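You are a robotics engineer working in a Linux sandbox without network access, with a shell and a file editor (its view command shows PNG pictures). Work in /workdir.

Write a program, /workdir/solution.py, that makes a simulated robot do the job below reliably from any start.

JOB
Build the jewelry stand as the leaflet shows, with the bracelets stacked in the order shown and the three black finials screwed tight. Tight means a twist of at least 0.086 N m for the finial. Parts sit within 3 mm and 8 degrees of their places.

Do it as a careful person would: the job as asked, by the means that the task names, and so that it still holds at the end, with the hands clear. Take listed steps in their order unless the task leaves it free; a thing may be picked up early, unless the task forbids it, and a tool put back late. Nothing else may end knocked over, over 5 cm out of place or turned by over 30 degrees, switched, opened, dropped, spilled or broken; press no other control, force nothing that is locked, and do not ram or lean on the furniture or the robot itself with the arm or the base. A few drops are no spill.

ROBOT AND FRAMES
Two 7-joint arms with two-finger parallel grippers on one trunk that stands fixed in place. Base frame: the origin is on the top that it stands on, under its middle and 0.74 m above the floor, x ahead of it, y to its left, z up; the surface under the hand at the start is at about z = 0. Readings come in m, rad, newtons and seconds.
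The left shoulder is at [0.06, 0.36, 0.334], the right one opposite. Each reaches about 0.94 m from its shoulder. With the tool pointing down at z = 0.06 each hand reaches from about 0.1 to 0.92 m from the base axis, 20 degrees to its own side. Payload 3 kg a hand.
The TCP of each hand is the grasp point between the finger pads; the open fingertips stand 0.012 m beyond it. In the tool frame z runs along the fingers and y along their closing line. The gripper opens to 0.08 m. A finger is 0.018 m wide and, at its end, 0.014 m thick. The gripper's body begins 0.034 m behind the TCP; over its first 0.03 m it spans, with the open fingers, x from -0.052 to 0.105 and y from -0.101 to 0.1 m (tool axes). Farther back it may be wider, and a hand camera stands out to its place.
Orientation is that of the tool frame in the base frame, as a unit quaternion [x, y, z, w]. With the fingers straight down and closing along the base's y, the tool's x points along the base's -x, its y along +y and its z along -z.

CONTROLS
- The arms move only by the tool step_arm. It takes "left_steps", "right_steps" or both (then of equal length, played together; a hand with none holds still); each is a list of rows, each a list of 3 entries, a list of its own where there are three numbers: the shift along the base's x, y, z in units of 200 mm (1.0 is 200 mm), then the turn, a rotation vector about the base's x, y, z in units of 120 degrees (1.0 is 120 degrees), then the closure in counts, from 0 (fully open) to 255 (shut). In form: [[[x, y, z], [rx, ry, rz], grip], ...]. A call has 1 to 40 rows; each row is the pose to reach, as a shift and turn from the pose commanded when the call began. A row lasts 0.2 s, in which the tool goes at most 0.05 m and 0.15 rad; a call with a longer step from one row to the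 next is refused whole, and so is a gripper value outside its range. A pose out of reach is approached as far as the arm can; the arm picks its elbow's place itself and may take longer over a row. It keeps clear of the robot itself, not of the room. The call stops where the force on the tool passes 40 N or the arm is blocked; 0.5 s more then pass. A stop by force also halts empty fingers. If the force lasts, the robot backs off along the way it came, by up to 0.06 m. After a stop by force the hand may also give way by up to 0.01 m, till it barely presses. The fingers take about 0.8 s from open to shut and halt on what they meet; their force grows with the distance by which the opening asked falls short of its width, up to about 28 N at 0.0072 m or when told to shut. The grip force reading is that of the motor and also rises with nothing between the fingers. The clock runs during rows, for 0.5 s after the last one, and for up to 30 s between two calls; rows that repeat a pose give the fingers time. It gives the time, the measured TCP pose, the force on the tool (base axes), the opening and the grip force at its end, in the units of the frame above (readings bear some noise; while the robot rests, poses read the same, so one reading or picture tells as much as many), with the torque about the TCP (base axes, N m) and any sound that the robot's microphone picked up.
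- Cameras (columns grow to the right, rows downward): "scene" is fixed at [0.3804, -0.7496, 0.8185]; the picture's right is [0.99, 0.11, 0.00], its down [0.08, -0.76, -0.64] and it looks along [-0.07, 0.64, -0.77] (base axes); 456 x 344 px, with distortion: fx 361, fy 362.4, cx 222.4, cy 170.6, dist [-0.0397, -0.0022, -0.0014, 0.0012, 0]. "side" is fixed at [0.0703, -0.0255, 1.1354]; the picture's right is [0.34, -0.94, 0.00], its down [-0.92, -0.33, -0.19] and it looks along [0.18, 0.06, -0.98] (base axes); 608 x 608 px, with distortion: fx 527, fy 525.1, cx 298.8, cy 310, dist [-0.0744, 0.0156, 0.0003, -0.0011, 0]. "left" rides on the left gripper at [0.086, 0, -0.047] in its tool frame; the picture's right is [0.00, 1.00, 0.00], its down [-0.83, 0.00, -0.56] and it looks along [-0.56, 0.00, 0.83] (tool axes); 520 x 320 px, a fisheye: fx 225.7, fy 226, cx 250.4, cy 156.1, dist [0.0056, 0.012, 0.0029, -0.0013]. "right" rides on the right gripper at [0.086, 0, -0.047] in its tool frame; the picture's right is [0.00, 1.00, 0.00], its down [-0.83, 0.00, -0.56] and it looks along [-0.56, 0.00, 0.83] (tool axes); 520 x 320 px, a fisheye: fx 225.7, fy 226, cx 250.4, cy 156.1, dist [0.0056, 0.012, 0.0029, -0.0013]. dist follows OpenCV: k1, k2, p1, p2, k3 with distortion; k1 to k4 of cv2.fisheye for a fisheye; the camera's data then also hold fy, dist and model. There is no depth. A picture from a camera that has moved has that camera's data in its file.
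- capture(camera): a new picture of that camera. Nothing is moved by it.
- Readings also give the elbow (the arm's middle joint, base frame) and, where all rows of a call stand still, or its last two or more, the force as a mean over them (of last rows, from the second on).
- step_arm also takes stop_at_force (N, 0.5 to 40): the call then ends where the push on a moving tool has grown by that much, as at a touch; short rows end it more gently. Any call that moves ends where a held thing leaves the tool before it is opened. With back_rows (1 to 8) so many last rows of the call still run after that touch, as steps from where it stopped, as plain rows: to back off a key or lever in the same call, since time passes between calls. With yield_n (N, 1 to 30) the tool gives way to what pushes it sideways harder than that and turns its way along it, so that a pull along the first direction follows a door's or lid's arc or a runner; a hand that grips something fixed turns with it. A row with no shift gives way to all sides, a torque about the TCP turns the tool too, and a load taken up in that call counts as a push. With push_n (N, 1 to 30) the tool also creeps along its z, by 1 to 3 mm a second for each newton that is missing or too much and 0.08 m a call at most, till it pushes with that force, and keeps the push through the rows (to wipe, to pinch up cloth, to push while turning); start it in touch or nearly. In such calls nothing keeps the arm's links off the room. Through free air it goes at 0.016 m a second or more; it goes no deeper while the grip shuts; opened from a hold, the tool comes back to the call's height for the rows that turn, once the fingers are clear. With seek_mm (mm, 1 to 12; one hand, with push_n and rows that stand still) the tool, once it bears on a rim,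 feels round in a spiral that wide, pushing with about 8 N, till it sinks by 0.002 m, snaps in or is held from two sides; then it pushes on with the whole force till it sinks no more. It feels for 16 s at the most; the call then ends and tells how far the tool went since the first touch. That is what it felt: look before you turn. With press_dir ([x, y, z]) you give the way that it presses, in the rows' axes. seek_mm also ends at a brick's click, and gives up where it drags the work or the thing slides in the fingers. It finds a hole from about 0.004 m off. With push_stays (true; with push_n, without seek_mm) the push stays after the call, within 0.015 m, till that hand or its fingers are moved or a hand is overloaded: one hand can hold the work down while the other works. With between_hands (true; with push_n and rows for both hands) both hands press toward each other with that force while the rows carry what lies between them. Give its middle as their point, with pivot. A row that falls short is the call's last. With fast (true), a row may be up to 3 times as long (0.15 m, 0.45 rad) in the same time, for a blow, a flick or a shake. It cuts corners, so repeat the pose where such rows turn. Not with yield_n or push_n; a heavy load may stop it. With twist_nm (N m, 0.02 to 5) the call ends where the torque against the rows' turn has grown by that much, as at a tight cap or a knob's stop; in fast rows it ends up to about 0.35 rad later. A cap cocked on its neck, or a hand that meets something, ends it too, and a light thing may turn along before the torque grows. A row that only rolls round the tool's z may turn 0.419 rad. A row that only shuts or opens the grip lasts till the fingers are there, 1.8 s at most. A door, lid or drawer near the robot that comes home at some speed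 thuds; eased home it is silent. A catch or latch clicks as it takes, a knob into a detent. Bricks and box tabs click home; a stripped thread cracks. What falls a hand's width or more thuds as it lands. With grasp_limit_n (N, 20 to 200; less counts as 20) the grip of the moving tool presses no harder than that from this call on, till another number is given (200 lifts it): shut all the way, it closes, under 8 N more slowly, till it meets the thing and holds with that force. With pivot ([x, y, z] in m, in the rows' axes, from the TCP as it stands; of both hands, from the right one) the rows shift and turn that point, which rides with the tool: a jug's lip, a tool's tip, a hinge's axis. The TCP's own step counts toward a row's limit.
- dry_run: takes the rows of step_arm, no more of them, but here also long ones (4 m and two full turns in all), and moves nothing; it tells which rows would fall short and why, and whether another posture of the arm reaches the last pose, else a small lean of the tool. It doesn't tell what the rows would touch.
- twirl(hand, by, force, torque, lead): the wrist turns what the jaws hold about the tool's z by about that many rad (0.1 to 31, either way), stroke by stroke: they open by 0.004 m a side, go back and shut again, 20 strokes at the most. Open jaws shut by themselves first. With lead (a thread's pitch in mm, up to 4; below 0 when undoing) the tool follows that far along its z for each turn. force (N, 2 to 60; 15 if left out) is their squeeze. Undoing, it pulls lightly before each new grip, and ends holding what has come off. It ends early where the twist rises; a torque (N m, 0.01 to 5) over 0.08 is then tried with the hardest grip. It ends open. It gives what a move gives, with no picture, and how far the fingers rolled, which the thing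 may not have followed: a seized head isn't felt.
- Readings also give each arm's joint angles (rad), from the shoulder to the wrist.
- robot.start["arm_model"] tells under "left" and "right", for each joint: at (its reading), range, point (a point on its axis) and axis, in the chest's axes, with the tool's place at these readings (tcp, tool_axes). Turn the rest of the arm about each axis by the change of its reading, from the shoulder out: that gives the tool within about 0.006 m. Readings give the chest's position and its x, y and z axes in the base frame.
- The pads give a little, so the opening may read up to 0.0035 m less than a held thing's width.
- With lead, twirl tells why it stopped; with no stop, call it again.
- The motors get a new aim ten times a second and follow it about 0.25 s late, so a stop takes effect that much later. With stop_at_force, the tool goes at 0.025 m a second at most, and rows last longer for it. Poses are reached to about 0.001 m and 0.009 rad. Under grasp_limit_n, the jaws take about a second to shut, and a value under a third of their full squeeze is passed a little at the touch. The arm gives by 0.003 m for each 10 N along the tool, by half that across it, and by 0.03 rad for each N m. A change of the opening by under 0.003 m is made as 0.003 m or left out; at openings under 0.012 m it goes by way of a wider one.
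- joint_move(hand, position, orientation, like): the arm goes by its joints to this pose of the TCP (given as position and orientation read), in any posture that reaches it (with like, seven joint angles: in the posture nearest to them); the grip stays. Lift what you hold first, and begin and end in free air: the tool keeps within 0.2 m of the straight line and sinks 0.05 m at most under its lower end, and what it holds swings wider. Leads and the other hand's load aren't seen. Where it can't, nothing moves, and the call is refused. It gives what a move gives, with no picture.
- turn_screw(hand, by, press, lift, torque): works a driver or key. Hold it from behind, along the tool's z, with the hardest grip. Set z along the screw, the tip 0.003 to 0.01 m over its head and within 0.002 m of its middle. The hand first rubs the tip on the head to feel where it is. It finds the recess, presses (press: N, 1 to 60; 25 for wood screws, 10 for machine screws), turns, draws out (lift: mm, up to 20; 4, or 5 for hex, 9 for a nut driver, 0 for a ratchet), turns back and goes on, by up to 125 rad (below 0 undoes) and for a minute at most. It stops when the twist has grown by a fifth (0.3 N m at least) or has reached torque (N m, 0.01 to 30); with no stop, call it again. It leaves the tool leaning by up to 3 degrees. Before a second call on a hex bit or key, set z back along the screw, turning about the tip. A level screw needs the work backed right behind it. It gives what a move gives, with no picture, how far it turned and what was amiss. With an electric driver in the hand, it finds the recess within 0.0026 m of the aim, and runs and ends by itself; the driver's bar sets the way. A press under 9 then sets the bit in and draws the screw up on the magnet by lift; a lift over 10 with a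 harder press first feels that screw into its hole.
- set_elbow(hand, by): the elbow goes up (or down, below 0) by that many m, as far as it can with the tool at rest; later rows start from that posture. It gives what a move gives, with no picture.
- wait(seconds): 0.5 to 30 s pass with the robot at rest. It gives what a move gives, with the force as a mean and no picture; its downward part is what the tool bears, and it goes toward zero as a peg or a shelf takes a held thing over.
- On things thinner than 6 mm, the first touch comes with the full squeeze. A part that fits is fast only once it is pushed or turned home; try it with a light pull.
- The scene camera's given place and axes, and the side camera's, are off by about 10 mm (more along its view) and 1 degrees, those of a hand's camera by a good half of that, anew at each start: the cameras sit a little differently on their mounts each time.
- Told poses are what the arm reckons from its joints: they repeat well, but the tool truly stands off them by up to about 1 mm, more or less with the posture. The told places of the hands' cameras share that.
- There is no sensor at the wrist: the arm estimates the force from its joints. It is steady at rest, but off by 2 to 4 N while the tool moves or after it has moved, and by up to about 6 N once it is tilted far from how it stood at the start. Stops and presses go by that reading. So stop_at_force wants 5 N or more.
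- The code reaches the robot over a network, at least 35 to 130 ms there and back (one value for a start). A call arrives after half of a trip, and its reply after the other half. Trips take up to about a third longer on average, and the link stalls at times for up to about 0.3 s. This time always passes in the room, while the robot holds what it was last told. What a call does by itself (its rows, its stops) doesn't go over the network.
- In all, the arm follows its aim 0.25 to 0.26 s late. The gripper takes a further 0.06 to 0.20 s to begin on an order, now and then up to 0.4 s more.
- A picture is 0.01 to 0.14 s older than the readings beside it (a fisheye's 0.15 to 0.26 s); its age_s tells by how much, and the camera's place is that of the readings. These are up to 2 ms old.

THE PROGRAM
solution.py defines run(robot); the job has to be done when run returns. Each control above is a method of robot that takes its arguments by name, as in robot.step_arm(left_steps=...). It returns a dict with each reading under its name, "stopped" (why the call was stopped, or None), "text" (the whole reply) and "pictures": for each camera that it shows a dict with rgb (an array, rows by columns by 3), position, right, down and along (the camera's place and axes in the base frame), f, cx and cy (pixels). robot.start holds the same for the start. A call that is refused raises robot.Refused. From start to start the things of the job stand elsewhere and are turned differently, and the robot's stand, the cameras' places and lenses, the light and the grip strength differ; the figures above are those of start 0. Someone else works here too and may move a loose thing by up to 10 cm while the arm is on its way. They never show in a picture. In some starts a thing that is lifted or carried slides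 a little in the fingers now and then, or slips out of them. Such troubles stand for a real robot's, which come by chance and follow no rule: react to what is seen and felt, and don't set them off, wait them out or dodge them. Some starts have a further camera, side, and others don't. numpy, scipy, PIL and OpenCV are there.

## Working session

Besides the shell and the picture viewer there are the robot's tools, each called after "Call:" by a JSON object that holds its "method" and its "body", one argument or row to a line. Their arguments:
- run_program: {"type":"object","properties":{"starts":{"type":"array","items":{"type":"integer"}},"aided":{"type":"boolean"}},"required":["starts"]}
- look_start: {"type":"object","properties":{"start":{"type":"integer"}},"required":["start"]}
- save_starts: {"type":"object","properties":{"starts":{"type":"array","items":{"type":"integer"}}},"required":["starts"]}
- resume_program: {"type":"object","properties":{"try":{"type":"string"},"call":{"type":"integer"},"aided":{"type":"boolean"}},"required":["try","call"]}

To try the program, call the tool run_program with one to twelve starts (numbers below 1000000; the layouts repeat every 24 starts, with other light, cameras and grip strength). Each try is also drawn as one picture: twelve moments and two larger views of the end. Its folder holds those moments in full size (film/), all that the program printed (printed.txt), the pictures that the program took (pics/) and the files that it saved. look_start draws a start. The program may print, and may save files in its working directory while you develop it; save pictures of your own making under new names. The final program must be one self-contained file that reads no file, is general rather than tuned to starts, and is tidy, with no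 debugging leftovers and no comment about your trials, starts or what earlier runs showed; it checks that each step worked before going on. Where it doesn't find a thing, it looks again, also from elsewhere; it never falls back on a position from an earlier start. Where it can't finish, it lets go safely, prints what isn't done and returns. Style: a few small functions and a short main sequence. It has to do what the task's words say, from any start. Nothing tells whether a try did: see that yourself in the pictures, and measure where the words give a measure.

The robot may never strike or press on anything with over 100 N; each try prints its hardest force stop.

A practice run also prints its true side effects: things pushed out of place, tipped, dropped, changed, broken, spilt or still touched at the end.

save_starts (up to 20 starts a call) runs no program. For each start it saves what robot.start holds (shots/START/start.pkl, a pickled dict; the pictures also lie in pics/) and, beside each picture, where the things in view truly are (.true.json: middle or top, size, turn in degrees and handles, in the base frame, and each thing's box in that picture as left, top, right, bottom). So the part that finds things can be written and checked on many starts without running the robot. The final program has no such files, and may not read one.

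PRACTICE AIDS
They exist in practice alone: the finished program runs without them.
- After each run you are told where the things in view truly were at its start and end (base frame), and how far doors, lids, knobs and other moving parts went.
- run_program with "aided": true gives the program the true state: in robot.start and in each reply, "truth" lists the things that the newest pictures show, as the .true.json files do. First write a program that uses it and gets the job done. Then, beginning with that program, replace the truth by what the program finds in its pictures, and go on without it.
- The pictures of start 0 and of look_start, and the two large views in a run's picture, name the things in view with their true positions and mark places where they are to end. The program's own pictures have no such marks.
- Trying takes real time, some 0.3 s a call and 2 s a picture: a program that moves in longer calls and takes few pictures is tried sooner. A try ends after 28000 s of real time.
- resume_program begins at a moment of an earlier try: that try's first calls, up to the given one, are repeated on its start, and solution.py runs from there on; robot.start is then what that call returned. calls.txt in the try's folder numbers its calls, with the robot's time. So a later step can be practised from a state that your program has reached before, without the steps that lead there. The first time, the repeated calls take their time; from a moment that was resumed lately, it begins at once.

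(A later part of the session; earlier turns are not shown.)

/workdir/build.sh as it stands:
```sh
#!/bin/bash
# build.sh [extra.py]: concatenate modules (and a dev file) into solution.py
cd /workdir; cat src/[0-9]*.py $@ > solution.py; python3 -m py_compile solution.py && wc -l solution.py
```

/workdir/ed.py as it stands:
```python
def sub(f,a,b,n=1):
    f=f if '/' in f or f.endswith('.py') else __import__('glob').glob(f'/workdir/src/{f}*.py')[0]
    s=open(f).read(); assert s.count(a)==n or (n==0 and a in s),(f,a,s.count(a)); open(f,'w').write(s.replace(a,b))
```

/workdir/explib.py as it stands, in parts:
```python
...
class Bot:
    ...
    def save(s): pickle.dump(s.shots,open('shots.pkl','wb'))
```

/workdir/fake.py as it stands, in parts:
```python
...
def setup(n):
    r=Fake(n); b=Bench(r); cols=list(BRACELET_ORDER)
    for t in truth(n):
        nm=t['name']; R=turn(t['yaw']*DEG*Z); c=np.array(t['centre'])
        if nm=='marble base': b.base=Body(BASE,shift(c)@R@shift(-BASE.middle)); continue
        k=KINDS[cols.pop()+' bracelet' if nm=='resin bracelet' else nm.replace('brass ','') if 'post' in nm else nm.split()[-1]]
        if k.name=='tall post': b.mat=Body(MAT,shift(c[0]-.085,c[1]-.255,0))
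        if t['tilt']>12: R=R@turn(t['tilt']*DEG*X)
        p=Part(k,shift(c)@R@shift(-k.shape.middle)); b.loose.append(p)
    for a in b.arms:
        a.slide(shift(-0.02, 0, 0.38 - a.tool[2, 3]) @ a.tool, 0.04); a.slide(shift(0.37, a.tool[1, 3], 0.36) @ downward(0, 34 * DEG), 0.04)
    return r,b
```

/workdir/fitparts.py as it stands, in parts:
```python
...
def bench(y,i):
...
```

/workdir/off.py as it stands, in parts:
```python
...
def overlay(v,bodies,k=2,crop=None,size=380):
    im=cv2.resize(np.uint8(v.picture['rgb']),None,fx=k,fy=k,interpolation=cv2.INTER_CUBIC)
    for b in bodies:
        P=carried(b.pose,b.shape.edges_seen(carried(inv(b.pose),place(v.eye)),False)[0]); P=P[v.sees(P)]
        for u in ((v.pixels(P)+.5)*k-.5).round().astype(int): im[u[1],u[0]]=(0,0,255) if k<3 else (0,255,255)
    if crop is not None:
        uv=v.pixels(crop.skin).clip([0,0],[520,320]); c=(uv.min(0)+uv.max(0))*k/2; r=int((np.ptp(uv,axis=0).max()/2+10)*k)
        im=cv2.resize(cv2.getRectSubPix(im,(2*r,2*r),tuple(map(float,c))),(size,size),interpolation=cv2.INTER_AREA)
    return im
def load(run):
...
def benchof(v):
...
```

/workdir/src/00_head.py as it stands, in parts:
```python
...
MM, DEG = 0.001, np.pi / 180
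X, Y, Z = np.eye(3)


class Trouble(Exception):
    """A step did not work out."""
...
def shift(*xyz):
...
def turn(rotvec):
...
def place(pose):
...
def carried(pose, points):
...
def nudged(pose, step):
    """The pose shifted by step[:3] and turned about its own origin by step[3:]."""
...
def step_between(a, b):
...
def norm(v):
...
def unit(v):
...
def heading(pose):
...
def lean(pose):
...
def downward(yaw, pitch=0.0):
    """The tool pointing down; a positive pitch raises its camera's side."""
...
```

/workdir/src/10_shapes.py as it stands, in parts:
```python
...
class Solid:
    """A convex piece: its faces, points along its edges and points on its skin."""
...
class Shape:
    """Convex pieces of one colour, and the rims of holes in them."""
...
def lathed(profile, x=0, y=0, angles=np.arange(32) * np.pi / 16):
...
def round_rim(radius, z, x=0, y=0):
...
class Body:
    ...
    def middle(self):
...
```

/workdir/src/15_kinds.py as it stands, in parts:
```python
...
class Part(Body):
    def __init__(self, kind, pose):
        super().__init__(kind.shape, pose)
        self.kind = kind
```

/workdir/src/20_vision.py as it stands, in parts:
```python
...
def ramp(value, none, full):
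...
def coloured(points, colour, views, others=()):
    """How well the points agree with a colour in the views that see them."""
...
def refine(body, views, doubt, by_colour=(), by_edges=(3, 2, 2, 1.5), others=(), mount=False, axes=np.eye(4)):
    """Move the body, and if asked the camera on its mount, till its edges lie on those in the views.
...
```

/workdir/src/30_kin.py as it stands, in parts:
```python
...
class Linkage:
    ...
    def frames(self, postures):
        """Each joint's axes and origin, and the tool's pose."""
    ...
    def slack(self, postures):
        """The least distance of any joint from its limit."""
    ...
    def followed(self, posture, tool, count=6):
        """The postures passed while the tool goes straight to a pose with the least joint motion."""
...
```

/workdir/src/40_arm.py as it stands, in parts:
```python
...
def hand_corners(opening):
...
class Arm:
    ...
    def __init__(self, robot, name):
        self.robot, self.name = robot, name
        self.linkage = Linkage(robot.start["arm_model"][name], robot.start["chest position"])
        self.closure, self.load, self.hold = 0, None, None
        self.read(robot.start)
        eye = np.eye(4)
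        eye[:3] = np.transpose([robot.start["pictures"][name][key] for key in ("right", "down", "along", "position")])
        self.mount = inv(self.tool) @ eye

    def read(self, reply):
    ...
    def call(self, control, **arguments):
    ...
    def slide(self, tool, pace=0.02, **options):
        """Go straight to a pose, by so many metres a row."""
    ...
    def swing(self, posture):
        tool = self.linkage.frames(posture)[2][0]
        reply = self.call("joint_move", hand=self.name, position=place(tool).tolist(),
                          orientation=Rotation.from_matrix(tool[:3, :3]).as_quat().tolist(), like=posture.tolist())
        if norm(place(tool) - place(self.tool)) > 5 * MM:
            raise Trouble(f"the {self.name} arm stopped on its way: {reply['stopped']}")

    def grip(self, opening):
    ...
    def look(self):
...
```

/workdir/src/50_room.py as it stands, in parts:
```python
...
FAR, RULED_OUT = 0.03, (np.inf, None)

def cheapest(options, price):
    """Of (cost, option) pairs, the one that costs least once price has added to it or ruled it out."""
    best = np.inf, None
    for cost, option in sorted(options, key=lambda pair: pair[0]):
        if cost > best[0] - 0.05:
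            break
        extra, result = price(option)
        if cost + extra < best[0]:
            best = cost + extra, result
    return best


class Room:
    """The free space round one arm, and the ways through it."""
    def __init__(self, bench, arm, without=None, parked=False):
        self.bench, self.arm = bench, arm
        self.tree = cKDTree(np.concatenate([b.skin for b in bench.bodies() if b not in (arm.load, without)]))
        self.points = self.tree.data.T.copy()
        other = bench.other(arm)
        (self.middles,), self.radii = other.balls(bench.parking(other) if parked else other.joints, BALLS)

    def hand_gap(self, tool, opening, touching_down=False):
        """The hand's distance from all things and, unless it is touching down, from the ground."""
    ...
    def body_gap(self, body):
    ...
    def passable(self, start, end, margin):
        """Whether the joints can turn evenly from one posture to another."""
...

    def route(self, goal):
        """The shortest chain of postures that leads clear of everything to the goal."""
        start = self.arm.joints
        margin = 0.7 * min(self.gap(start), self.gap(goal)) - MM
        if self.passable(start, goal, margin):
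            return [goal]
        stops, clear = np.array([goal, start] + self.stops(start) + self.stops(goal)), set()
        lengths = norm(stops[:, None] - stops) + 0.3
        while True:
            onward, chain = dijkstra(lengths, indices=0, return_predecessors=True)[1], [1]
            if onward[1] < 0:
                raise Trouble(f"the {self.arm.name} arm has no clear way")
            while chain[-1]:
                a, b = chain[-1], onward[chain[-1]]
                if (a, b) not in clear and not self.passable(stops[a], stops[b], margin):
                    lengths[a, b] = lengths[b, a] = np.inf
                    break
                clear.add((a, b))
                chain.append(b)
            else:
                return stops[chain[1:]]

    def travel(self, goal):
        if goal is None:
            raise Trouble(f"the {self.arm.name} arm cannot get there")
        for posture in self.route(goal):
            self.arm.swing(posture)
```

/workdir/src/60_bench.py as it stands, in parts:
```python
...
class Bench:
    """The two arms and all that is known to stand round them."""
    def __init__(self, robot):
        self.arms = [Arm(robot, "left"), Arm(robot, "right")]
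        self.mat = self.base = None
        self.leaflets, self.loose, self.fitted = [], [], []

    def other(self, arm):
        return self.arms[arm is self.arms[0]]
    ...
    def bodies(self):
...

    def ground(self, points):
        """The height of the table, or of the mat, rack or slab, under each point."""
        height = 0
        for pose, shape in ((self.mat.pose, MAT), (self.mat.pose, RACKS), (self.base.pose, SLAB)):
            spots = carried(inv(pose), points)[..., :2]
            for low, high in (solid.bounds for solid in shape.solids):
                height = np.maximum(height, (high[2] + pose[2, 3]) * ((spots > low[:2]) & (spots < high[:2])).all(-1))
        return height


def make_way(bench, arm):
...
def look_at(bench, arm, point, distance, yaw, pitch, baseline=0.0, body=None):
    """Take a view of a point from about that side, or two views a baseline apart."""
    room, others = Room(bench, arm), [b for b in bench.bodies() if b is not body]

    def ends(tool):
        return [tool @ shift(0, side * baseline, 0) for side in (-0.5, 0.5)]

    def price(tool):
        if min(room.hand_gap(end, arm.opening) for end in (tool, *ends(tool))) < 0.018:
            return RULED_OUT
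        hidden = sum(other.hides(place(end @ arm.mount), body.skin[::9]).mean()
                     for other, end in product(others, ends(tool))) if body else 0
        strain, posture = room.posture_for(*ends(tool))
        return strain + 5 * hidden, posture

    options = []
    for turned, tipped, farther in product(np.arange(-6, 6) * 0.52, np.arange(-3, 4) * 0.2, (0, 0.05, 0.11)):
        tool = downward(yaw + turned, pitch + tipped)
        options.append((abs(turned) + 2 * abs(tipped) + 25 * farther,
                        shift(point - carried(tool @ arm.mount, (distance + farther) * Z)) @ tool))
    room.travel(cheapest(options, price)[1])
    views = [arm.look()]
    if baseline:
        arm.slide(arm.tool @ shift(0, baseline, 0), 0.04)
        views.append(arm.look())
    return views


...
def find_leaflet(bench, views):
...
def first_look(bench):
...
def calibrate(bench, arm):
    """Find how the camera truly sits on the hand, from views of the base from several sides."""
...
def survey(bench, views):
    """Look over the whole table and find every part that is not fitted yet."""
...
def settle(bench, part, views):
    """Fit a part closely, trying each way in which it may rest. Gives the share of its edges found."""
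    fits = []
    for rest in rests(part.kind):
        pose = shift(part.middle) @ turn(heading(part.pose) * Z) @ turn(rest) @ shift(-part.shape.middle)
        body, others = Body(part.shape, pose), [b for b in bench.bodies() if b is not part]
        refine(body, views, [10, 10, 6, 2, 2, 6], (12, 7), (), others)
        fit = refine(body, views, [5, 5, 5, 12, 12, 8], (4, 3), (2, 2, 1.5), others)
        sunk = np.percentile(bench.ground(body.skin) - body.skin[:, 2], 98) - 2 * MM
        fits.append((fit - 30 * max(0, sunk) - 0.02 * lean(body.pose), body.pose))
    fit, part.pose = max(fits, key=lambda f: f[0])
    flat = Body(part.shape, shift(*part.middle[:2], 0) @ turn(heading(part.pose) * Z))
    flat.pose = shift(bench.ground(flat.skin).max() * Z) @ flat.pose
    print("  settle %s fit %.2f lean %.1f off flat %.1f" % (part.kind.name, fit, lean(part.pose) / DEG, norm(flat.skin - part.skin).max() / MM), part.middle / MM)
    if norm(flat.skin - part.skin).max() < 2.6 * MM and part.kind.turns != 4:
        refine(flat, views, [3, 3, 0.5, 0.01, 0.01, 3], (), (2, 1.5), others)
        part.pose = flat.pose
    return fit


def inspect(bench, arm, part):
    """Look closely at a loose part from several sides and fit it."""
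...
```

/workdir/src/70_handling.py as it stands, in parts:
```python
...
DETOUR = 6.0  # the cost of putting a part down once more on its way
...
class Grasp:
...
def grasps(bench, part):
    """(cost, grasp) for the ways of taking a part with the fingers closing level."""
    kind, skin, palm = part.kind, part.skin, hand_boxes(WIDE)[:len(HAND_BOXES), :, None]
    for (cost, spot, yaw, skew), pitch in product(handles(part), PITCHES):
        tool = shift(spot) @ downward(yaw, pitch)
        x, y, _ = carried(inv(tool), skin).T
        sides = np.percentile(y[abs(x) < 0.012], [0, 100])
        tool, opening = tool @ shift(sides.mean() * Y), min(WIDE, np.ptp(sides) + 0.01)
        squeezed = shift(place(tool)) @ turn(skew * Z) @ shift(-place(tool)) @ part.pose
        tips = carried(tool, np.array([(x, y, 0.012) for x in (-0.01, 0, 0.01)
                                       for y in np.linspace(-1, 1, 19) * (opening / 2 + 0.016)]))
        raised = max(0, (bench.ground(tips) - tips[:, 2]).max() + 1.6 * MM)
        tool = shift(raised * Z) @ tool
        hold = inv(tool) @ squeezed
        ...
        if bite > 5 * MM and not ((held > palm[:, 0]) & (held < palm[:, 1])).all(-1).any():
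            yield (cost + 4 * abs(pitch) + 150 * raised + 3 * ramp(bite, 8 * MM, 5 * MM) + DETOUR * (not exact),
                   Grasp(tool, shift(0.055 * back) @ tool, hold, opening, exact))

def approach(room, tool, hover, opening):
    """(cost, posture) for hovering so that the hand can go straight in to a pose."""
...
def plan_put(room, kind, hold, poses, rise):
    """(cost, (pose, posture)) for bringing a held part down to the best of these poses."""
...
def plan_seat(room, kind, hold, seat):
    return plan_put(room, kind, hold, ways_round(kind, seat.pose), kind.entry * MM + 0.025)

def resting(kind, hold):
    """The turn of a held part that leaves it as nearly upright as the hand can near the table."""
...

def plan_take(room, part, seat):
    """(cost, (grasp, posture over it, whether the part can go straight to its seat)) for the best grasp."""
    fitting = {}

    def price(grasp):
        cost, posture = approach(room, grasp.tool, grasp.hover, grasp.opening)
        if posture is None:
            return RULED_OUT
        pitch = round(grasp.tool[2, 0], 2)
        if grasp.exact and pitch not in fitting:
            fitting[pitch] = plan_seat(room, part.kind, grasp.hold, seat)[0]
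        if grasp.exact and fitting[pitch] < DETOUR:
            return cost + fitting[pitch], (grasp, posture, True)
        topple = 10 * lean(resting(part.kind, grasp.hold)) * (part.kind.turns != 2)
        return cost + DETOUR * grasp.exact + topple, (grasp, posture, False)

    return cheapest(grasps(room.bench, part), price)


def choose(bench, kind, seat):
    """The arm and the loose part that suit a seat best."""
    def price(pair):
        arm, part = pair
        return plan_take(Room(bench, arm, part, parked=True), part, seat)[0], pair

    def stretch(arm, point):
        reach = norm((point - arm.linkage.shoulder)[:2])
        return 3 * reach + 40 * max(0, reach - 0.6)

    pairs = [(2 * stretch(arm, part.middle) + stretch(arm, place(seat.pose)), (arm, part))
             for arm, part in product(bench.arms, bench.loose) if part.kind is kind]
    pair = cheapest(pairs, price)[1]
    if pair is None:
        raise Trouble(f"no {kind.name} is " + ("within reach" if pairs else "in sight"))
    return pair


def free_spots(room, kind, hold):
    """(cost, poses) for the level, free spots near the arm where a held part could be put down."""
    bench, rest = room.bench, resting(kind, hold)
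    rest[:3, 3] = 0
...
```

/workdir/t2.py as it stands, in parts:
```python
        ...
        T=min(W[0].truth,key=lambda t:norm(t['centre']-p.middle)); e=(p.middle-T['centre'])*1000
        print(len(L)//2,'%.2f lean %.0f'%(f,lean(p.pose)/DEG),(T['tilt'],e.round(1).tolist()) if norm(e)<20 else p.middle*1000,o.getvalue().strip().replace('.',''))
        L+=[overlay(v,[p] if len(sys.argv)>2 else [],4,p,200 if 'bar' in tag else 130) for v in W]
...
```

View /tmp/a.png

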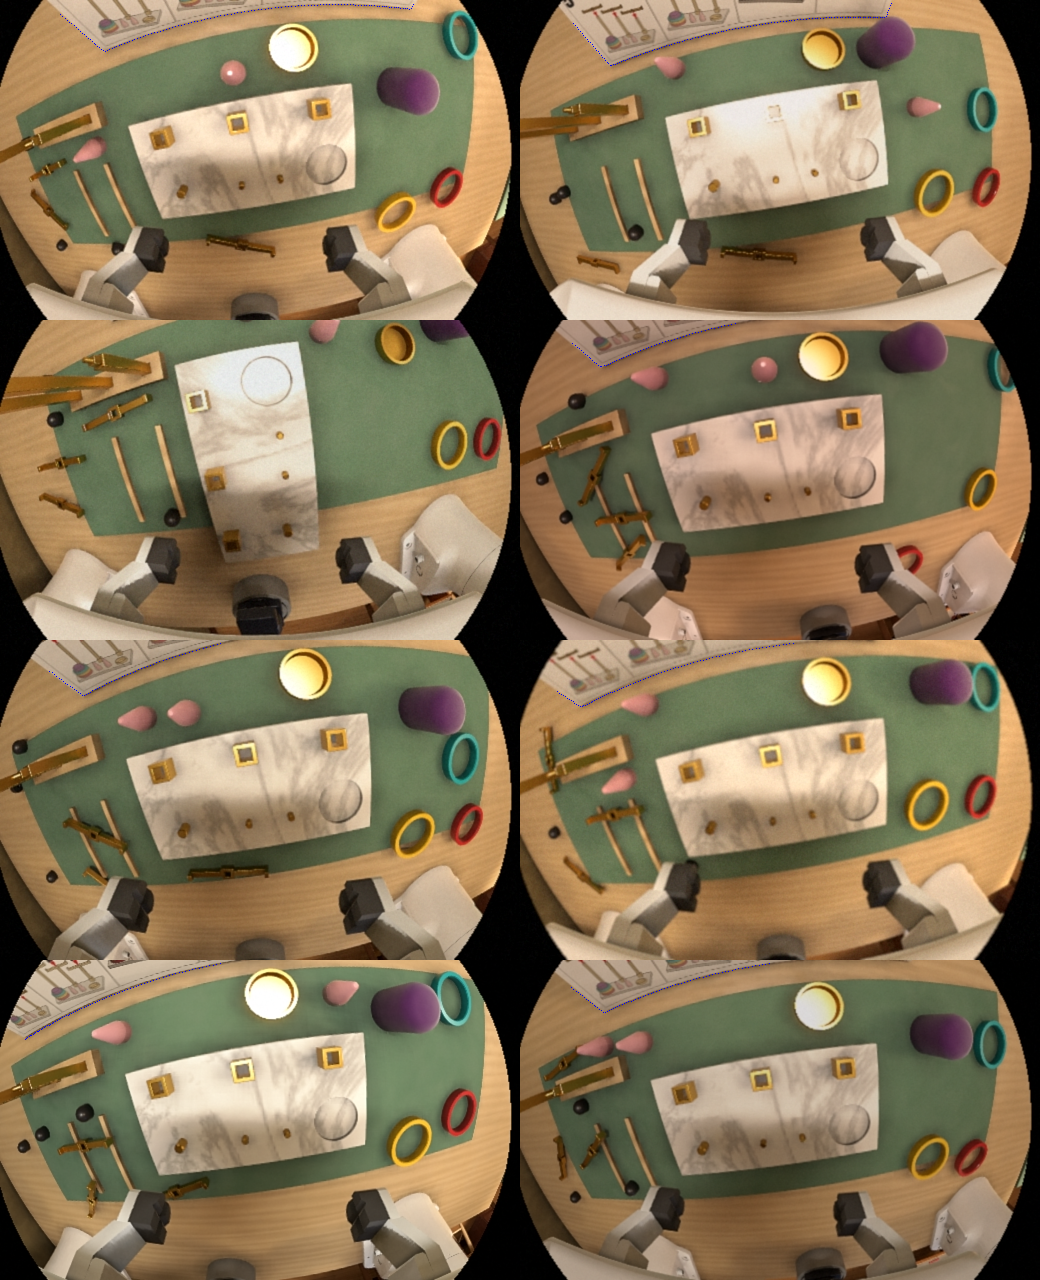

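```bash
cd /workdir && python3 - <<'EOF'
from ed import sub
sub('10','((0, 0), (4, 0), (148, 258), (152, 258))','((0, 5), (3, 3), (145, 265), (148, 263))')
sub('60','shift(0.17, along, 0)','shift(0.165, along, 0)')
EOF
cat > t5.py <<'EOF'
from off import *
from PIL import Image
np.set_printoptions(precision=2)
V=load('008_start4'); ims=[]
b=benchof(V[18]); p=[p for p in b.loose if p.kind.name=='cone' and p.middle[1]<.22][0]
for i in (16,17,18): ims.append(overlay(V[i],[p],8,p))
b=benchof(V[23]); p=[p for p in b.loose if p.kind.name=='cone' and p.middle[1]<.22][0]
ims.append(overlay(V[23],[p,b.base],6,p))
for I in ([16,17],[25,26]):
  for body in (Body(BASE,benchof(V[16]).base.pose),Body(RACKS,b.mat.pose)):
    P=body.pose; f=refine(body,[V[i] for i in I],[5,5,5,.01,.01,.01],others=[]); print(I,f,step_between(P,body.pose)*1000, place(body.pose)*1000)
V=load('008_start11')
for i,n in ((22,'cone'),(40,'column'),(49,'cup'),(53,'red bracelet')):
    b=benchof(V[i+(i==53)]); p=min([p for p in b.loose if p.kind.name==n],key=lambda p:norm(p.middle-place(V[i].tool))); ims.append(overlay(V[i],[p,b.base],6,p))
Image.fromarray(np.vstack([np.hstack(ims[i:i+4]) for i in range(0,8,4)])).save('/tmp/a.png')
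EOF
sed -i 's/im\[u\[1\],u\[0\]\]=(0,0,255) if k<3 else (0,255,255)/im[u[1]:u[1]+1+k\/\/5,u[0]:u[0]+1+k\/\/5]=(0,0,255) if k<3 else (0,255,255)/' off.py; python3 t5.py
```

```text
[16, 17] 0.7830616357448124 [-0.15 -0.17  0.93 -0.   -0.01 -0.08] [345.6   49.59   7.07]
[16, 17] 0.6575876153303688 [-0.76 -0.11  3.78  0.   -0.   -0.  ] [355.65  49.5    3.29]
[25, 26] 0.7297919941617131 [ 0.05 -0.46  0.05 -0.01 -0.01 -0.08] [345.79  49.3    6.2 ]
[25, 26] 0.6387113104839398 [-0.09  0.27  2.49  0.   -0.   -0.01] [356.32  49.88   2.  ]
```

View /tmp/a.png

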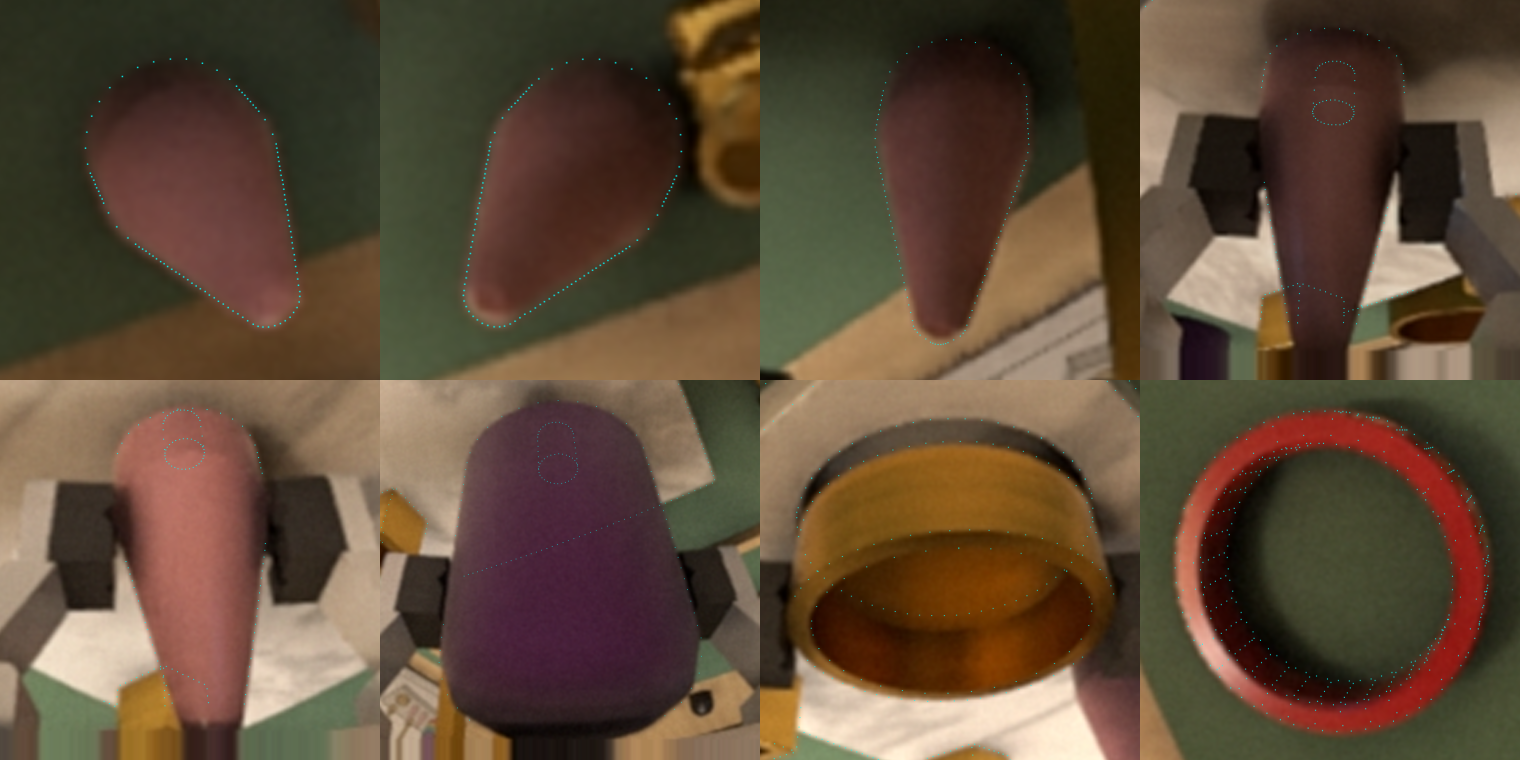

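```bash
cd /workdir
python3 - <<'EOF'
from ed import sub
sub('10','''    """Convex pieces of one colour, and the rims of holes in them."""

    def __init__(self, colour, pieces, rims=(), step=1.5):
        self.colour = colour
        self.solids = [Solid(piece, step * MM) for piece in pieces]
        self.edges = np.concatenate([s.edges for s in self.solids + [Solid(r, step * MM) for r in rims]])
''','''    """Convex pieces of one colour and the rims on them. Where the pieces are fused, only the rims show."""

    def __init__(self, colour, pieces, rims=(), step=1.5, fused=False):
        self.colour = colour
        self.solids, rims = ([Solid(corners, step * MM) for corners in group] for group in (pieces, rims))
        self.edges = np.concatenate([s.edges for s in (rims if fused else self.solids + rims)])
''')
sub('10','''    return Shape(colour, [lathed(section, angles=np.array([k, k + 1]) * np.pi / 16) for k in range(32)], step=3)''',
'''    return Shape(colour, [lathed(section, angles=np.array([k, k + 1]) * np.pi / 16) for k in range(32)],
                 [lathed(section), round_rim(31, 0), round_rim(31, 16)], step=3, fused=True)''')
sub('10','round_rim(23.2, 18)','round_rim(24, 18)')
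sub('80','MARBLE_TOP - 5','MARBLE_TOP - 6')
sub('60','''< 2.6 * MM and part.kind.turns != 4:
        refine(flat, views, [3, 3, 0.5, 0.01, 0.01, 3]''','''< 4 * MM and part.kind.turns != 4:
        refine(flat, views, [3, 3, *LEVEL, 3]''')
sub('60','''    fit = refine(bench.base, views, [20, 20, 5, 3, 3, 5], (), (4, 3, 2, 2, 1.5), mount=True)''','''    fit = refine(bench.base, views, [20, 20, 5, 3, 3, 5], (), (4, 3, 2, 2, 1.5), mount=True)''')
EOF
cat > t1.py <<'EOF'
from fake import *
EOF
grep -n "whim\|random" src/*.py | head
```

```text
(no output)
```

```bash
cd /workdir && python3 - <<'EOF'
from ed import sub
import re
sub('00','X, Y, Z = np.eye(3)\n','X, Y, Z = np.eye(3)\nCHANCE = np.random.default_rng(0)\n')
# --- arm: withdraw
sub('40','''        self.read(robot.start)
''','''        self.read(robot.start)
        self.hover = self.tool
''')
sub('40','''like=posture.tolist())
''','''like=posture.tolist())
        self.hover = self.tool
''')
# --- room: way out
s=open('src/50_room.py').read()
i=s.index('    def route(self, goal):'); j=s.index('    def travel(self, goal):')
s=s[:i]+'''    def way_out(self, posture, margin):
        """Postures that lead by small steps from a tight spot up into free air."""
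        linkage, stops = self.arm.linkage, [posture]
        for step in CHANCE.normal([0, 0, 0.03, 0, 0, 0], [0.03, 0.03, 0.02, 0.12, 0.12, 0.2], (150, 6)):
            tool = linkage.frames(stops[-1])[2][0]
            onward = linkage.followed(stops[-1], nudged(tool, step), 2)[-1]
            if (tool[2, 3] < 0.42 and linkage.slack(onward) > 0.04 and abs(onward[[2, 4]]).max() < 1.2
                    and self.gap(onward) > margin / 0.7 and self.passable(stops[-1], onward, margin)):
                stops.append(onward)
        return stops[1:]

    def chain(self, stops, margin):
        """The shortest clear chain of these postures from the second to the first, if there is one."""
        lengths, clear = norm(stops[:, None] - stops) + 0.3, set()
        while True:
            onward, chain = dijkstra(lengths, indices=0, return_predecessors=True)[1], [1]
            if onward[1] < 0:
                return None
            while chain[-1]:
                a, b = chain[-1], onward[chain[-1]]
                if (a, b) not in clear and not self.passable(stops[a], stops[b], margin):
                    lengths[a, b] = lengths[b, a] = np.inf
                    break
                clear.add((a, b))
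                chain.append(b)
            else:
                return stops[chain[1:]]

    def route(self, goal):
        start = self.arm.joints
        stops, margin = [goal, start], 0.7 * min(self.gap(start), self.gap(goal)) - MM
        for more in (lambda _: [], self.stops, *[lambda posture: self.way_out(posture, margin)] * 3):
            stops += more(start) + more(goal)
            chain = self.chain(np.array(stops), margin)
            if chain is not None:
                return chain
        raise Trouble(f"the {self.arm.name} arm has no clear way")

'''+s[j:]
open('src/50_room.py','w').write(s)
sub('15','''        self.kind = kind
''','''        self.kind, self.moves = kind, 0
''')
sub('60','''        self.leaflets, self.loose, self.fitted = [], [], []
''','''        self.leaflets, self.loose, self.fitted = [], [], []
        self.whim = 0  # chance in the choice of views and grasps, so that a second try differs from the first
''')
sub('60','''    def ground(self, points):''','''    def upright(self, part):
        """The pose in which a part would stand flat where it is."""
        pose = shift(*part.middle[:2], 0) @ turn(heading(part.pose) * Z)
        return shift(self.ground(carried(pose, part.shape.skin)).max() * Z) @ pose

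    def ground(self, points):''')
sub('60','''    flat = Body(part.shape, shift(*part.middle[:2], 0) @ turn(heading(part.pose) * Z))
    flat.pose = shift(bench.ground(flat.skin).max() * Z) @ flat.pose
''','''    flat = Body(part.shape, bench.upright(part))
''')
sub('60','''25 * farther,''','''25 * farther + bench.whim * CHANCE.random(),''')
# --- handling
sub('70','''+ DETOUR * (not exact),
                   Grasp(''','''+ DETOUR * (not exact)
                   + bench.whim * CHANCE.random(), Grasp(''')
s=open('src/70_handling.py').read()
i=s.index('def plan_take(room')
s=s[:i]+'''def plan_take(room, part, seat):
    """(cost, (grasp, posture over it, whether the part can go straight to its seat)) for the best grasp."""
    fitting, wedged = {}, min(3 * MM, 0.7 * room.body_gap(part))

    def price(grasp):
        cost, posture = approach(room, grasp.tool, grasp.hover, grasp.opening)
        if posture is None or any(
                room.body_gap(Body(part.shape, (grasp.tool + share * (grasp.hover - grasp.tool)) @ grasp.hold)) < gap
                for share, gap in ((0.25, wedged), (0.5, wedged), (0.75, wedged), (1, 5 * MM))):
            return RULED_OUT
        pitch = tuple(grasp.hold[[0, 2], 2].round(1))
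        if grasp.exact and pitch not in fitting:
            fitting[pitch] = plan_seat(room, part.kind, grasp.hold, seat)[0]
        if grasp.exact and fitting[pitch] < DETOUR:
            return cost + fitting[pitch], (grasp, posture, True)
        topple = 10 * lean(resting(part.kind, grasp.hold)) * (part.kind.turns != 2)
        return cost + DETOUR * (grasp.exact + part.moves) + topple, (grasp, posture, False)

    return cheapest(grasps(room.bench, part), price)


def stretch(arm, point):
    reach = norm((point - arm.linkage.shoulder)[:2])
    return 3 * reach + 25 * max(0, reach - 0.62)


def choose(bench, parts, seat):
    """The arm and the part that suit a seat best, and whether they can go straight to it."""
    def price(pair):
        arm, part = pair
        cost, plan = plan_take(Room(bench, arm, part, parked=True), part, seat)
        return cost, plan and (arm, part, plan[2])

    return cheapest([(2 * stretch(arm, part.middle) + stretch(arm, place(seat.pose)), (arm, part))
                     for arm, part in product(bench.arms, parts)], price)[1]


def free_spots(room, kind, hold):
    """(cost, poses) for the level, free spots near the arm where a held part could be put down."""
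    bench, rest = room.bench, resting(kind, hold)
    rest[:3, 3] = 0
    rest = rest @ shift(-kind.shape.middle)
    hand = carried(rest @ inv(hold), hand_corners(WIDE))
    rest = shift(-min(carried(rest, kind.shape.skin)[:, 2].min(), hand[:, 2].min() - 1.2 * MM) * Z) @ rest
    for x, y in product(np.arange(-0.1, 0.11, 0.025), np.arange(-0.55, 0.56, 0.025)):
        spot = carried(bench.mat.pose, np.array([x, y, 0]))
        spot[2] = bench.ground(spot)
        reach, gap = norm((spot - room.arm.linkage.shoulder)[:2]), room.tree.query(spot)[0]
        if 0.3 < reach < 0.78 and gap > kind.width * MM / 2 + 0.018 and spot[2] < 0.01:
            yield (stretch(room.arm, spot) + 3 * ramp(gap - kind.shape.radius, 0.06, -0.03) + 2 * (spot[2] == 0)
                   + bench.whim * CHANCE.random(), [shift(spot) @ turn(k * np.pi / 6 * Z) @ rest for k in range(12)])


def plan_rest(room, kind, hold, seat):
    """(pose, posture) for putting a held part down where a hand can take it to its seat."""
    def roomy(pose):
        body = Body(kind.shape, pose)
        wider = body.skin + (0.008 + 0.014 * (lean(pose) > 0.2)) * unit(body.skin - body.middle)
        return np.ptp(room.bench.ground(wider)) == 0 and room.body_gap(body) > 0.018

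    def price(poses):
        cost, plan = plan_put(room, kind, hold, filter(roomy, poses), 0.04)
        onward = plan and choose(room.bench, [Part(kind, room.bench.upright(Part(kind, plan[0])))], seat)
        return cost + DETOUR * (not (onward and onward[2])), plan

    plan = cheapest(free_spots(room, kind, hold), price, 1.0)[1]
    if plan is None:
        raise Trouble(f"there is no free spot for the {kind.name}")
    return plan


'''
open('src/70_handling.py','w').write(s)
sub('50','def cheapest(options, price):','def cheapest(options, price, near_enough=0.05):')
sub('50','best[0] - 0.05:','best[0] - near_enough:')
sub('50','''        self.tree = cKDTree(np.concatenate([b.skin for b in bench.bodies() if b not in (arm.load, without)]))''',
'''        moving = [without] + [hand.load for hand in bench.arms]
        self.tree = cKDTree(np.concatenate([body.skin for body in bench.bodies() if body not in moving]))''')
sub('60','''SURV''','''SURV''',0) if 0 else None
EOF
cat > src/80_fit.py <<'EOF'
# ------------------------------------------------------------------ the leaflet

@dataclass
class Seat:
    """Where a kind of part belongs, as a spot (mm) on the body that carries it."""
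    kind: Kind
    carrier: Body
    spot: tuple
    short: float = 0  # how far over its place the part is let go

    @property
    def home(self):
        return self.carrier.pose @ shift(np.multiply(self.spot, MM))

    @property
    def pose(self):
        return self.home @ shift(self.short * MM * Z)


def leaflet(bench):
    """The leaflet's steps in their order, each as the seats that it fills."""
    def fitted(name):
        return next(part for part in bench.fitted if part.kind.name == name)

    yield [*(Seat(KINDS["cone"], bench.base, (*peg, MARBLE_TOP)) for peg in CONE_PEGS),
           Seat(KINDS["column"], bench.base, (*COLUMN_PEG, MARBLE_TOP)),
           Seat(KINDS["cup"], bench.base, (*RECESS, MARBLE_TOP - 6))]
    for level, colour in enumerate(BRACELET_ORDER):
        yield [Seat(KINDS[f"{colour} bracelet"], fitted("column"), (0, 0, 16 * level), max(0, 22 - 16 * level))]
    for size, socket in SOCKETS.items():
        yield [Seat(KINDS[f"{size} post"], bench.base, (*socket, MARBLE_TOP))]
    for (name, depth), size in product((("bar", 19), ("finial", 9)), sorted(POST_LENGTHS, key=POST_LENGTHS.get)):
        yield [Seat(KINDS[name], fitted(f"{size} post"), (0, 0, POST_LENGTHS[size] - depth))]


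EOF
cat > src/82_work.py <<'EOF'
# ------------------------------------------------------------------ the moves

PECKS = [(0, 0), (0.8, 0), (-0.8, 0), (0, 0.8), (0, -0.8), (1.6, 0), (-1.6, 0)]
UNITS = np.array([MM] * 3 + [DEG] * 3)


def sight_load(bench, arm):
    """Take a view, and fit how the held part sits in the fingers."""
    part, view = arm.load, arm.look()
    if arm.opening < arm.pinch - 5 * MM:
        arm.load = None
        raise Trouble(f"the {part.kind.name} slipped out of the fingers")
    part.pose = arm.tool @ arm.gripped
    fit = refine(part, [view], [2, 0.5, 0.3, 0.2, 2, 0.2], (6, 4), (3, 2, 1.5), bench.bodies(), axes=arm.tool)
    arm.hold = inv(arm.tool) @ part.pose
    print("  hold v%d fit %.2f w %.1f" % (view.index, fit, arm.opening / MM), step_between(arm.gripped, arm.hold) / UNITS)
    return view


def hover_over(bench, arm, part, posture, opening):
    """Go to a posture over a loose part and make sure that it has not been moved meanwhile."""
    arm.grip(opening)
    Room(bench, arm).travel(posture)
    seen, others = Body(part.shape, part.pose), [body for body in bench.bodies() if body is not part]
    view = arm.look()
    fit = refine(seen, [view], [1, 1, 0.1, 0.1, 0.1, 0.1], (), (2, 2, 1.5), others)
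    print("  hover v%d fit %.2f col %.2f" % (view.index, fit, coloured(part.skin, part.shape.colour, [view], others)), (seen.middle - part.middle) / MM, "pitch %.0f" % (np.arcsin(arm.tool[2, 0]) / DEG))
    if fit < 0.25:
        raise Trouble(f"the {part.kind.name} has moved")


def take(bench, arm, part, seat):
    """Pick a loose part up. Tells whether it is held so that it can go straight to its seat."""
    plan = plan_take(Room(bench, arm, part), part, seat)[1]
    if plan is None:
        raise Trouble(f"the {part.kind.name} cannot be gripped where it lies")
    grasp, posture, direct = plan
    hover_over(bench, arm, part, posture, grasp.opening)
    arm.slide(grasp.tool, 4 * MM, stop_at_force=12)
    if norm(place(arm.tool) - place(grasp.tool)) > 3 * MM:
        raise Trouble(f"the fingers met something on their way down to the {part.kind.name}")
    arm.grip(0)
    print("  gripped", step_between(grasp.tool, arm.tool) / UNITS, arm.force, arm.opening, direct)
    arm.pinch = arm.opening
    if not 6 * MM < arm.pinch < grasp.opening - 2 * MM:
        raise Trouble(f"the fingers missed the {part.kind.name}")
    arm.load, arm.hold = part, inv(arm.tool) @ grasp.tool @ grasp.hold
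    arm.gripped = arm.hold
    arm.slide(grasp.hover, 6 * MM, stop_at_force=15)
    sight_load(bench, arm)
    return direct


def let_go(arm):
    """Open the fingers if they are shut, and go back to where the hand last hovered."""
    arm.load = None
    if arm.closure == 255:
        arm.grip(min(WIDE, arm.opening + 0.011))
    arm.slide(arm.hover, 8 * MM)


def set_down(bench, arm, seat):
    """Put the held part down on a free spot, from where it can be taken better."""
    part, room = arm.load, Room(bench, arm)
    pose, posture = plan_rest(room, part.kind, arm.hold, seat)
    tool = pose @ inv(arm.hold)
    room.travel(posture)
    sight_load(bench, arm)
    r = arm.slide(shift(-MM * Z) @ tool, 2 * MM, stop_at_force=7)
    print("  set down", part.middle / MM, "lean %.0f" % (lean(part.pose) / DEG), (arm.tool - tool)[2, 3] / MM, r["stopped"] and r["stopped"][:30])
    let_go(arm)
    part.moves += 1
    if lean(part.pose) < 0.6:
        part.pose = bench.upright(part)


def tip_over(bench, arm, bar):
    """Push a bar that lies on its side or back on by a quarter turn, if it has room for that."""
    push = unit(np.cross(bar.pose[:3, 0], Z))
    push *= -1 if push @ bar.pose[:3, 2] > 0 else 1
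    room, ground = Room(bench, arm, bar), bench.ground(bar.middle)
    fallen = Body(BAR, shift(0.02 * push) @ bar.pose)
    if np.ptp(bench.ground(np.r_[bar.skin, fallen.skin])) or min(map(room.body_gap, (bar, fallen))) < 5 * MM:
        return False
    hub = carried(bar.pose, BAR.solids[0].skin)
    start = np.r_[hub.mean(0)[:2], ground + 0.0225] + (0.022 + ((hub - hub.mean(0)) @ push).min()) * push
    stroke = shift(0.018 * push + 0.008 * Z)

    def price(tool):
        cost, posture = approach(room, tool, shift(0.055 * Z) @ tool, 0.05)
        return (cost, (tool, posture)) if room.hand_gap(stroke @ tool, 0.05) > 3 * MM else RULED_OUT

    plan = cheapest([(0, shift(start) @ downward(heading(bar.pose) + k * np.pi)) for k in range(2)], price)[1]
    if plan:
        hover_over(bench, arm, bar, plan[1], 0.05)
        if not arm.slide(plan[0], 4 * MM, stop_at_force=12)["stopped"]:
            arm.slide(stroke @ plan[0], 2 * MM)
            bar.pose = shift(0.016 * push) @ bench.upright(bar)
        let_go(arm)
    return bool(plan)


def put_in(bench, arm, seat):
    """Bring the held part to its seat, and lower it till it is home."""
    part, kind, room, views = arm.load, seat.kind, Room(bench, arm), []
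    plan = plan_seat(room, kind, arm.hold, seat)[1]
    if plan is None:
        raise Trouble(f"the {kind.name} cannot be brought to its seat")
    carrier, way = Body(seat.carrier.shape, seat.carrier.pose), inv(seat.carrier.pose) @ plan[0]
    others = [body for body in bench.bodies() if body is not seat.carrier]
    room.travel(plan[1])

    def over(height, x=0, y=0):
        return shift(height * MM * Z) @ carrier.pose @ way @ inv(arm.hold) @ shift(x * MM, y * MM, 0)

    for height in (12, 3, 3):
        views.append(sight_load(bench, arm))
        carrier.pose = seat.carrier.pose
        fit = refine(carrier, views, [2, 2, 0.5, 0.01, 0.01, 0.1 if carrier.shape in (BASE, COLUMN) else 2], (), (4, 3, 2, 1.5), others)
        print("  seat fit %.2f" % fit, step_between(seat.carrier.pose @ way, carrier.pose @ way) / UNITS)
        arm.slide(over(kind.entry + height - seat.short), 4 * MM)
    for x, y in PECKS:
        if x or y:
            arm.slide(over(kind.entry + 3 - seat.short, x, y), 2 * MM)
        r = arm.slide(over(-4 * (not seat.short), x, y), 1.2 * MM, stop_at_force=7)
        left = (part.pose - carrier.pose @ way)[2, 3] / MM
        print("  peck", x, y, "left %.1f" % left, arm.force, r["stopped"] and r["stopped"][:20], place(inv(over(0)) @ arm.tool) / MM)
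        arm.look()
        if left < kind.entry / 3 or kind.name == "finial":
            arm.hover = shift((arm.hover - arm.tool)[2, 3] * Z) @ arm.tool
            return
    raise Trouble(f"the {kind.name} does not go in")


def advance(bench, seat):
    """Bring a part to a seat, or into a better position for that. Tells whether the seat is filled."""
    kind = seat.kind
    choice = choose(bench, [part for part in bench.loose if part.kind is kind], seat)
    if choice is None:
        raise Trouble(f"no {kind.name} is in sight and within reach")
    arm, part, _ = choice
    print(kind.name, arm.name, part.middle / MM)
    make_way(bench, arm)
    inspect(bench, arm, part)
    if kind.name == "bar" and lean(part.pose) > 1.2 and tip_over(bench, arm, part):
        return False
    if not take(bench, arm, part, seat):
        set_down(bench, arm, seat)
        return False
    put_in(bench, arm, seat)
    if kind.name == "finial":
        for _ in range(2):
            r = arm.call("twirl", hand=arm.name, by=31, force=15, torque=0.12, lead=0.8)
            print("  twirl", r["stopped"], r["text"][:300], place(inv(seat.pose) @ part.pose) / MM)
            arm.look()
            if r["stopped"]: break
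    let_go(arm)
    bench.loose.remove(part)
    bench.fitted.append(part)
    part.pose = seat.home
    arm.look()
    return True


def recover(bench, seat):
    """Get the hands empty and clear, and find the loose parts anew."""
    for arm in bench.arms:
        if arm.load:
            arm.slide(arm.hover, 4 * MM)
            set_down(bench, arm, seat)
        let_go(arm)
    survey(bench, [])


def fill(bench, seats):
    """Fill the seats of one step; one that gives trouble waits till the others have had their turn."""
    bench.whim = 0
    for _ in range(6 + 3 * len(seats)):
        try:
            if advance(bench, seats[0]):
                seats.pop(0)
        except Trouble as trouble:
            print(f"Trying again: {trouble}.")
            recover(bench, seats[0])
            seats.append(seats.pop(0))
            bench.whim += 0.7
        if not seats:
            return
    raise Trouble(f"the {seats[0].kind.name} could not be fitted")


EOF
python3 - <<'EOF'
from ed import sub
sub('60','''        arm.slide(arm.tool @ shift(0, baseline, 0), 0.04)
''','''        arm.slide(arm.tool @ shift(0, baseline, 0), 0.04)
        arm.hover = arm.tool
''')
sub('70','kind.entry * MM + 0.025)','(kind.entry - seat.short + 25) * MM)')
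EOF
cat > e3.py <<'EOF'
@wrap
def run(robot):
    bench=Bench(robot); TAG[0]='first'; first_look(bench); TAG[0]='cal'
    views=[v for arm in bench.arms for v in calibrate(bench,arm)]
    TAG[0]='survey'; survey(bench,views)
    for seats in leaflet(bench):
        TAG[0]=seats[0].kind.name; fill(bench,seats)
EOF
cat > t3.py <<'EOF'
from fake import *
import io,contextlib,off
for n in map(int,sys.argv[1:]):
    r,b=setup(n); t=time.time(); out=[]
    for seat in (s for step in leaflet(b) for s in step):
        k=seat.kind; ps=[p for p in b.loose if p.kind is k]
        if not ps: continue
        p=ps[0]; o=k.name[:4]; arm=b.arms[0]
        try:
          with contextlib.redirect_stdout(io.StringIO()):
            for i in range(4):
                arm,p,_=choose(b,ps,seat) or Room(b,arm).travel(None); o+=arm.name[0].upper(); make_way(b,arm)
                g,q,direct=plan_take(Room(b,arm,p),p,seat)[1] or Room(b,arm).travel(None); arm.grip(g.opening); Room(b,arm).travel(q); arm.slide(g.tool); arm.load,arm.hold=p,g.hold; arm.grip(k.width*MM); arm.slide(g.hover)
                pit=round(np.arcsin(g.tool[2,0])/DEG); o+=('p%d'%pit if pit else '')+('o%d'%(g.hold[0,3]*1000) if k.name=='bar' and abs(g.hold[0,3])>.012 else '')+('w%d'%(g.opening*1000) if g.opening>(k.width+14)*MM else '')
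                room=Room(b,arm)
                pose,q=plan_seat(room,k,g.hold,seat)[1] if direct else plan_rest(room,k,g.hold,seat)
                room.travel(q); h=arm.tool; arm.slide(pose@inv(g.hold)); arm.load=None; arm.grip(min(.08,k.width*MM+.01)); arm.slide(h)
                if direct: break
                o+='[%d,%d l%d]'%(*p.middle[:2]*1000,lean(p.pose)/DEG); p.pose=b.upright(p); p.moves+=1
        except Trouble as e: o+=' !!%s %s load %s gap %.1f'%(e,p.middle*1000,bool(arm.load),Room(b,arm).gap(arm.joints)*1000); arm.load=None
        p.pose=seat.home; b.loose.remove(p); b.fitted.append(p)
        if len(o)>5: out.append(o)
    print(n,'sim %.0f cpu %.0f'%(r.t,time.time()-t),*out,flush=True)
EOF
python3 - <<'EOF'
from ed import sub
sub('fake.py','''    for a in b.arms:
        a.slide''','''    b.leaflets=[Body(LEAFLET,b.mat.pose@shift(.163,[-50,22,51,-10,-5,40,50,20,-10,-50,41,128,30,0,0,-13,-70,0,10,0,-50,20,0][n]*MM,0))]
    for a in b.arms:
        a.slide''')
EOF
./build.sh dev.py e3.py; python3 t3.py 4 9 13 8
```

```text
1397 solution.py
4 sim 236 cpu 27 coneRp12 cone !!the left arm cannot get there [479. 260.  35.] load False gap 30.0 tealRp44 mediLp22 shorLp22 barLp12 barLp33 barLo-49[255,-224 l0]L
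9 sim 275 cpu 31 coneLp-22 tealRp44 mediLp22 barLp12w42[355,300 l0]Lp-12 finiLp44[380,325 l0]L
13 sim 257 cpu 34 mediLp22 shorLp22 barLp12 barLp22 barLp33o14[256,-224 l35]L finiLp12[380,424 l0]L
8 sim 254 cpu 43 coneLp22 coneLp33 coluLp33 tealLp33 tallLp12 mediLp-12 barLp12 barLp44o-12
```

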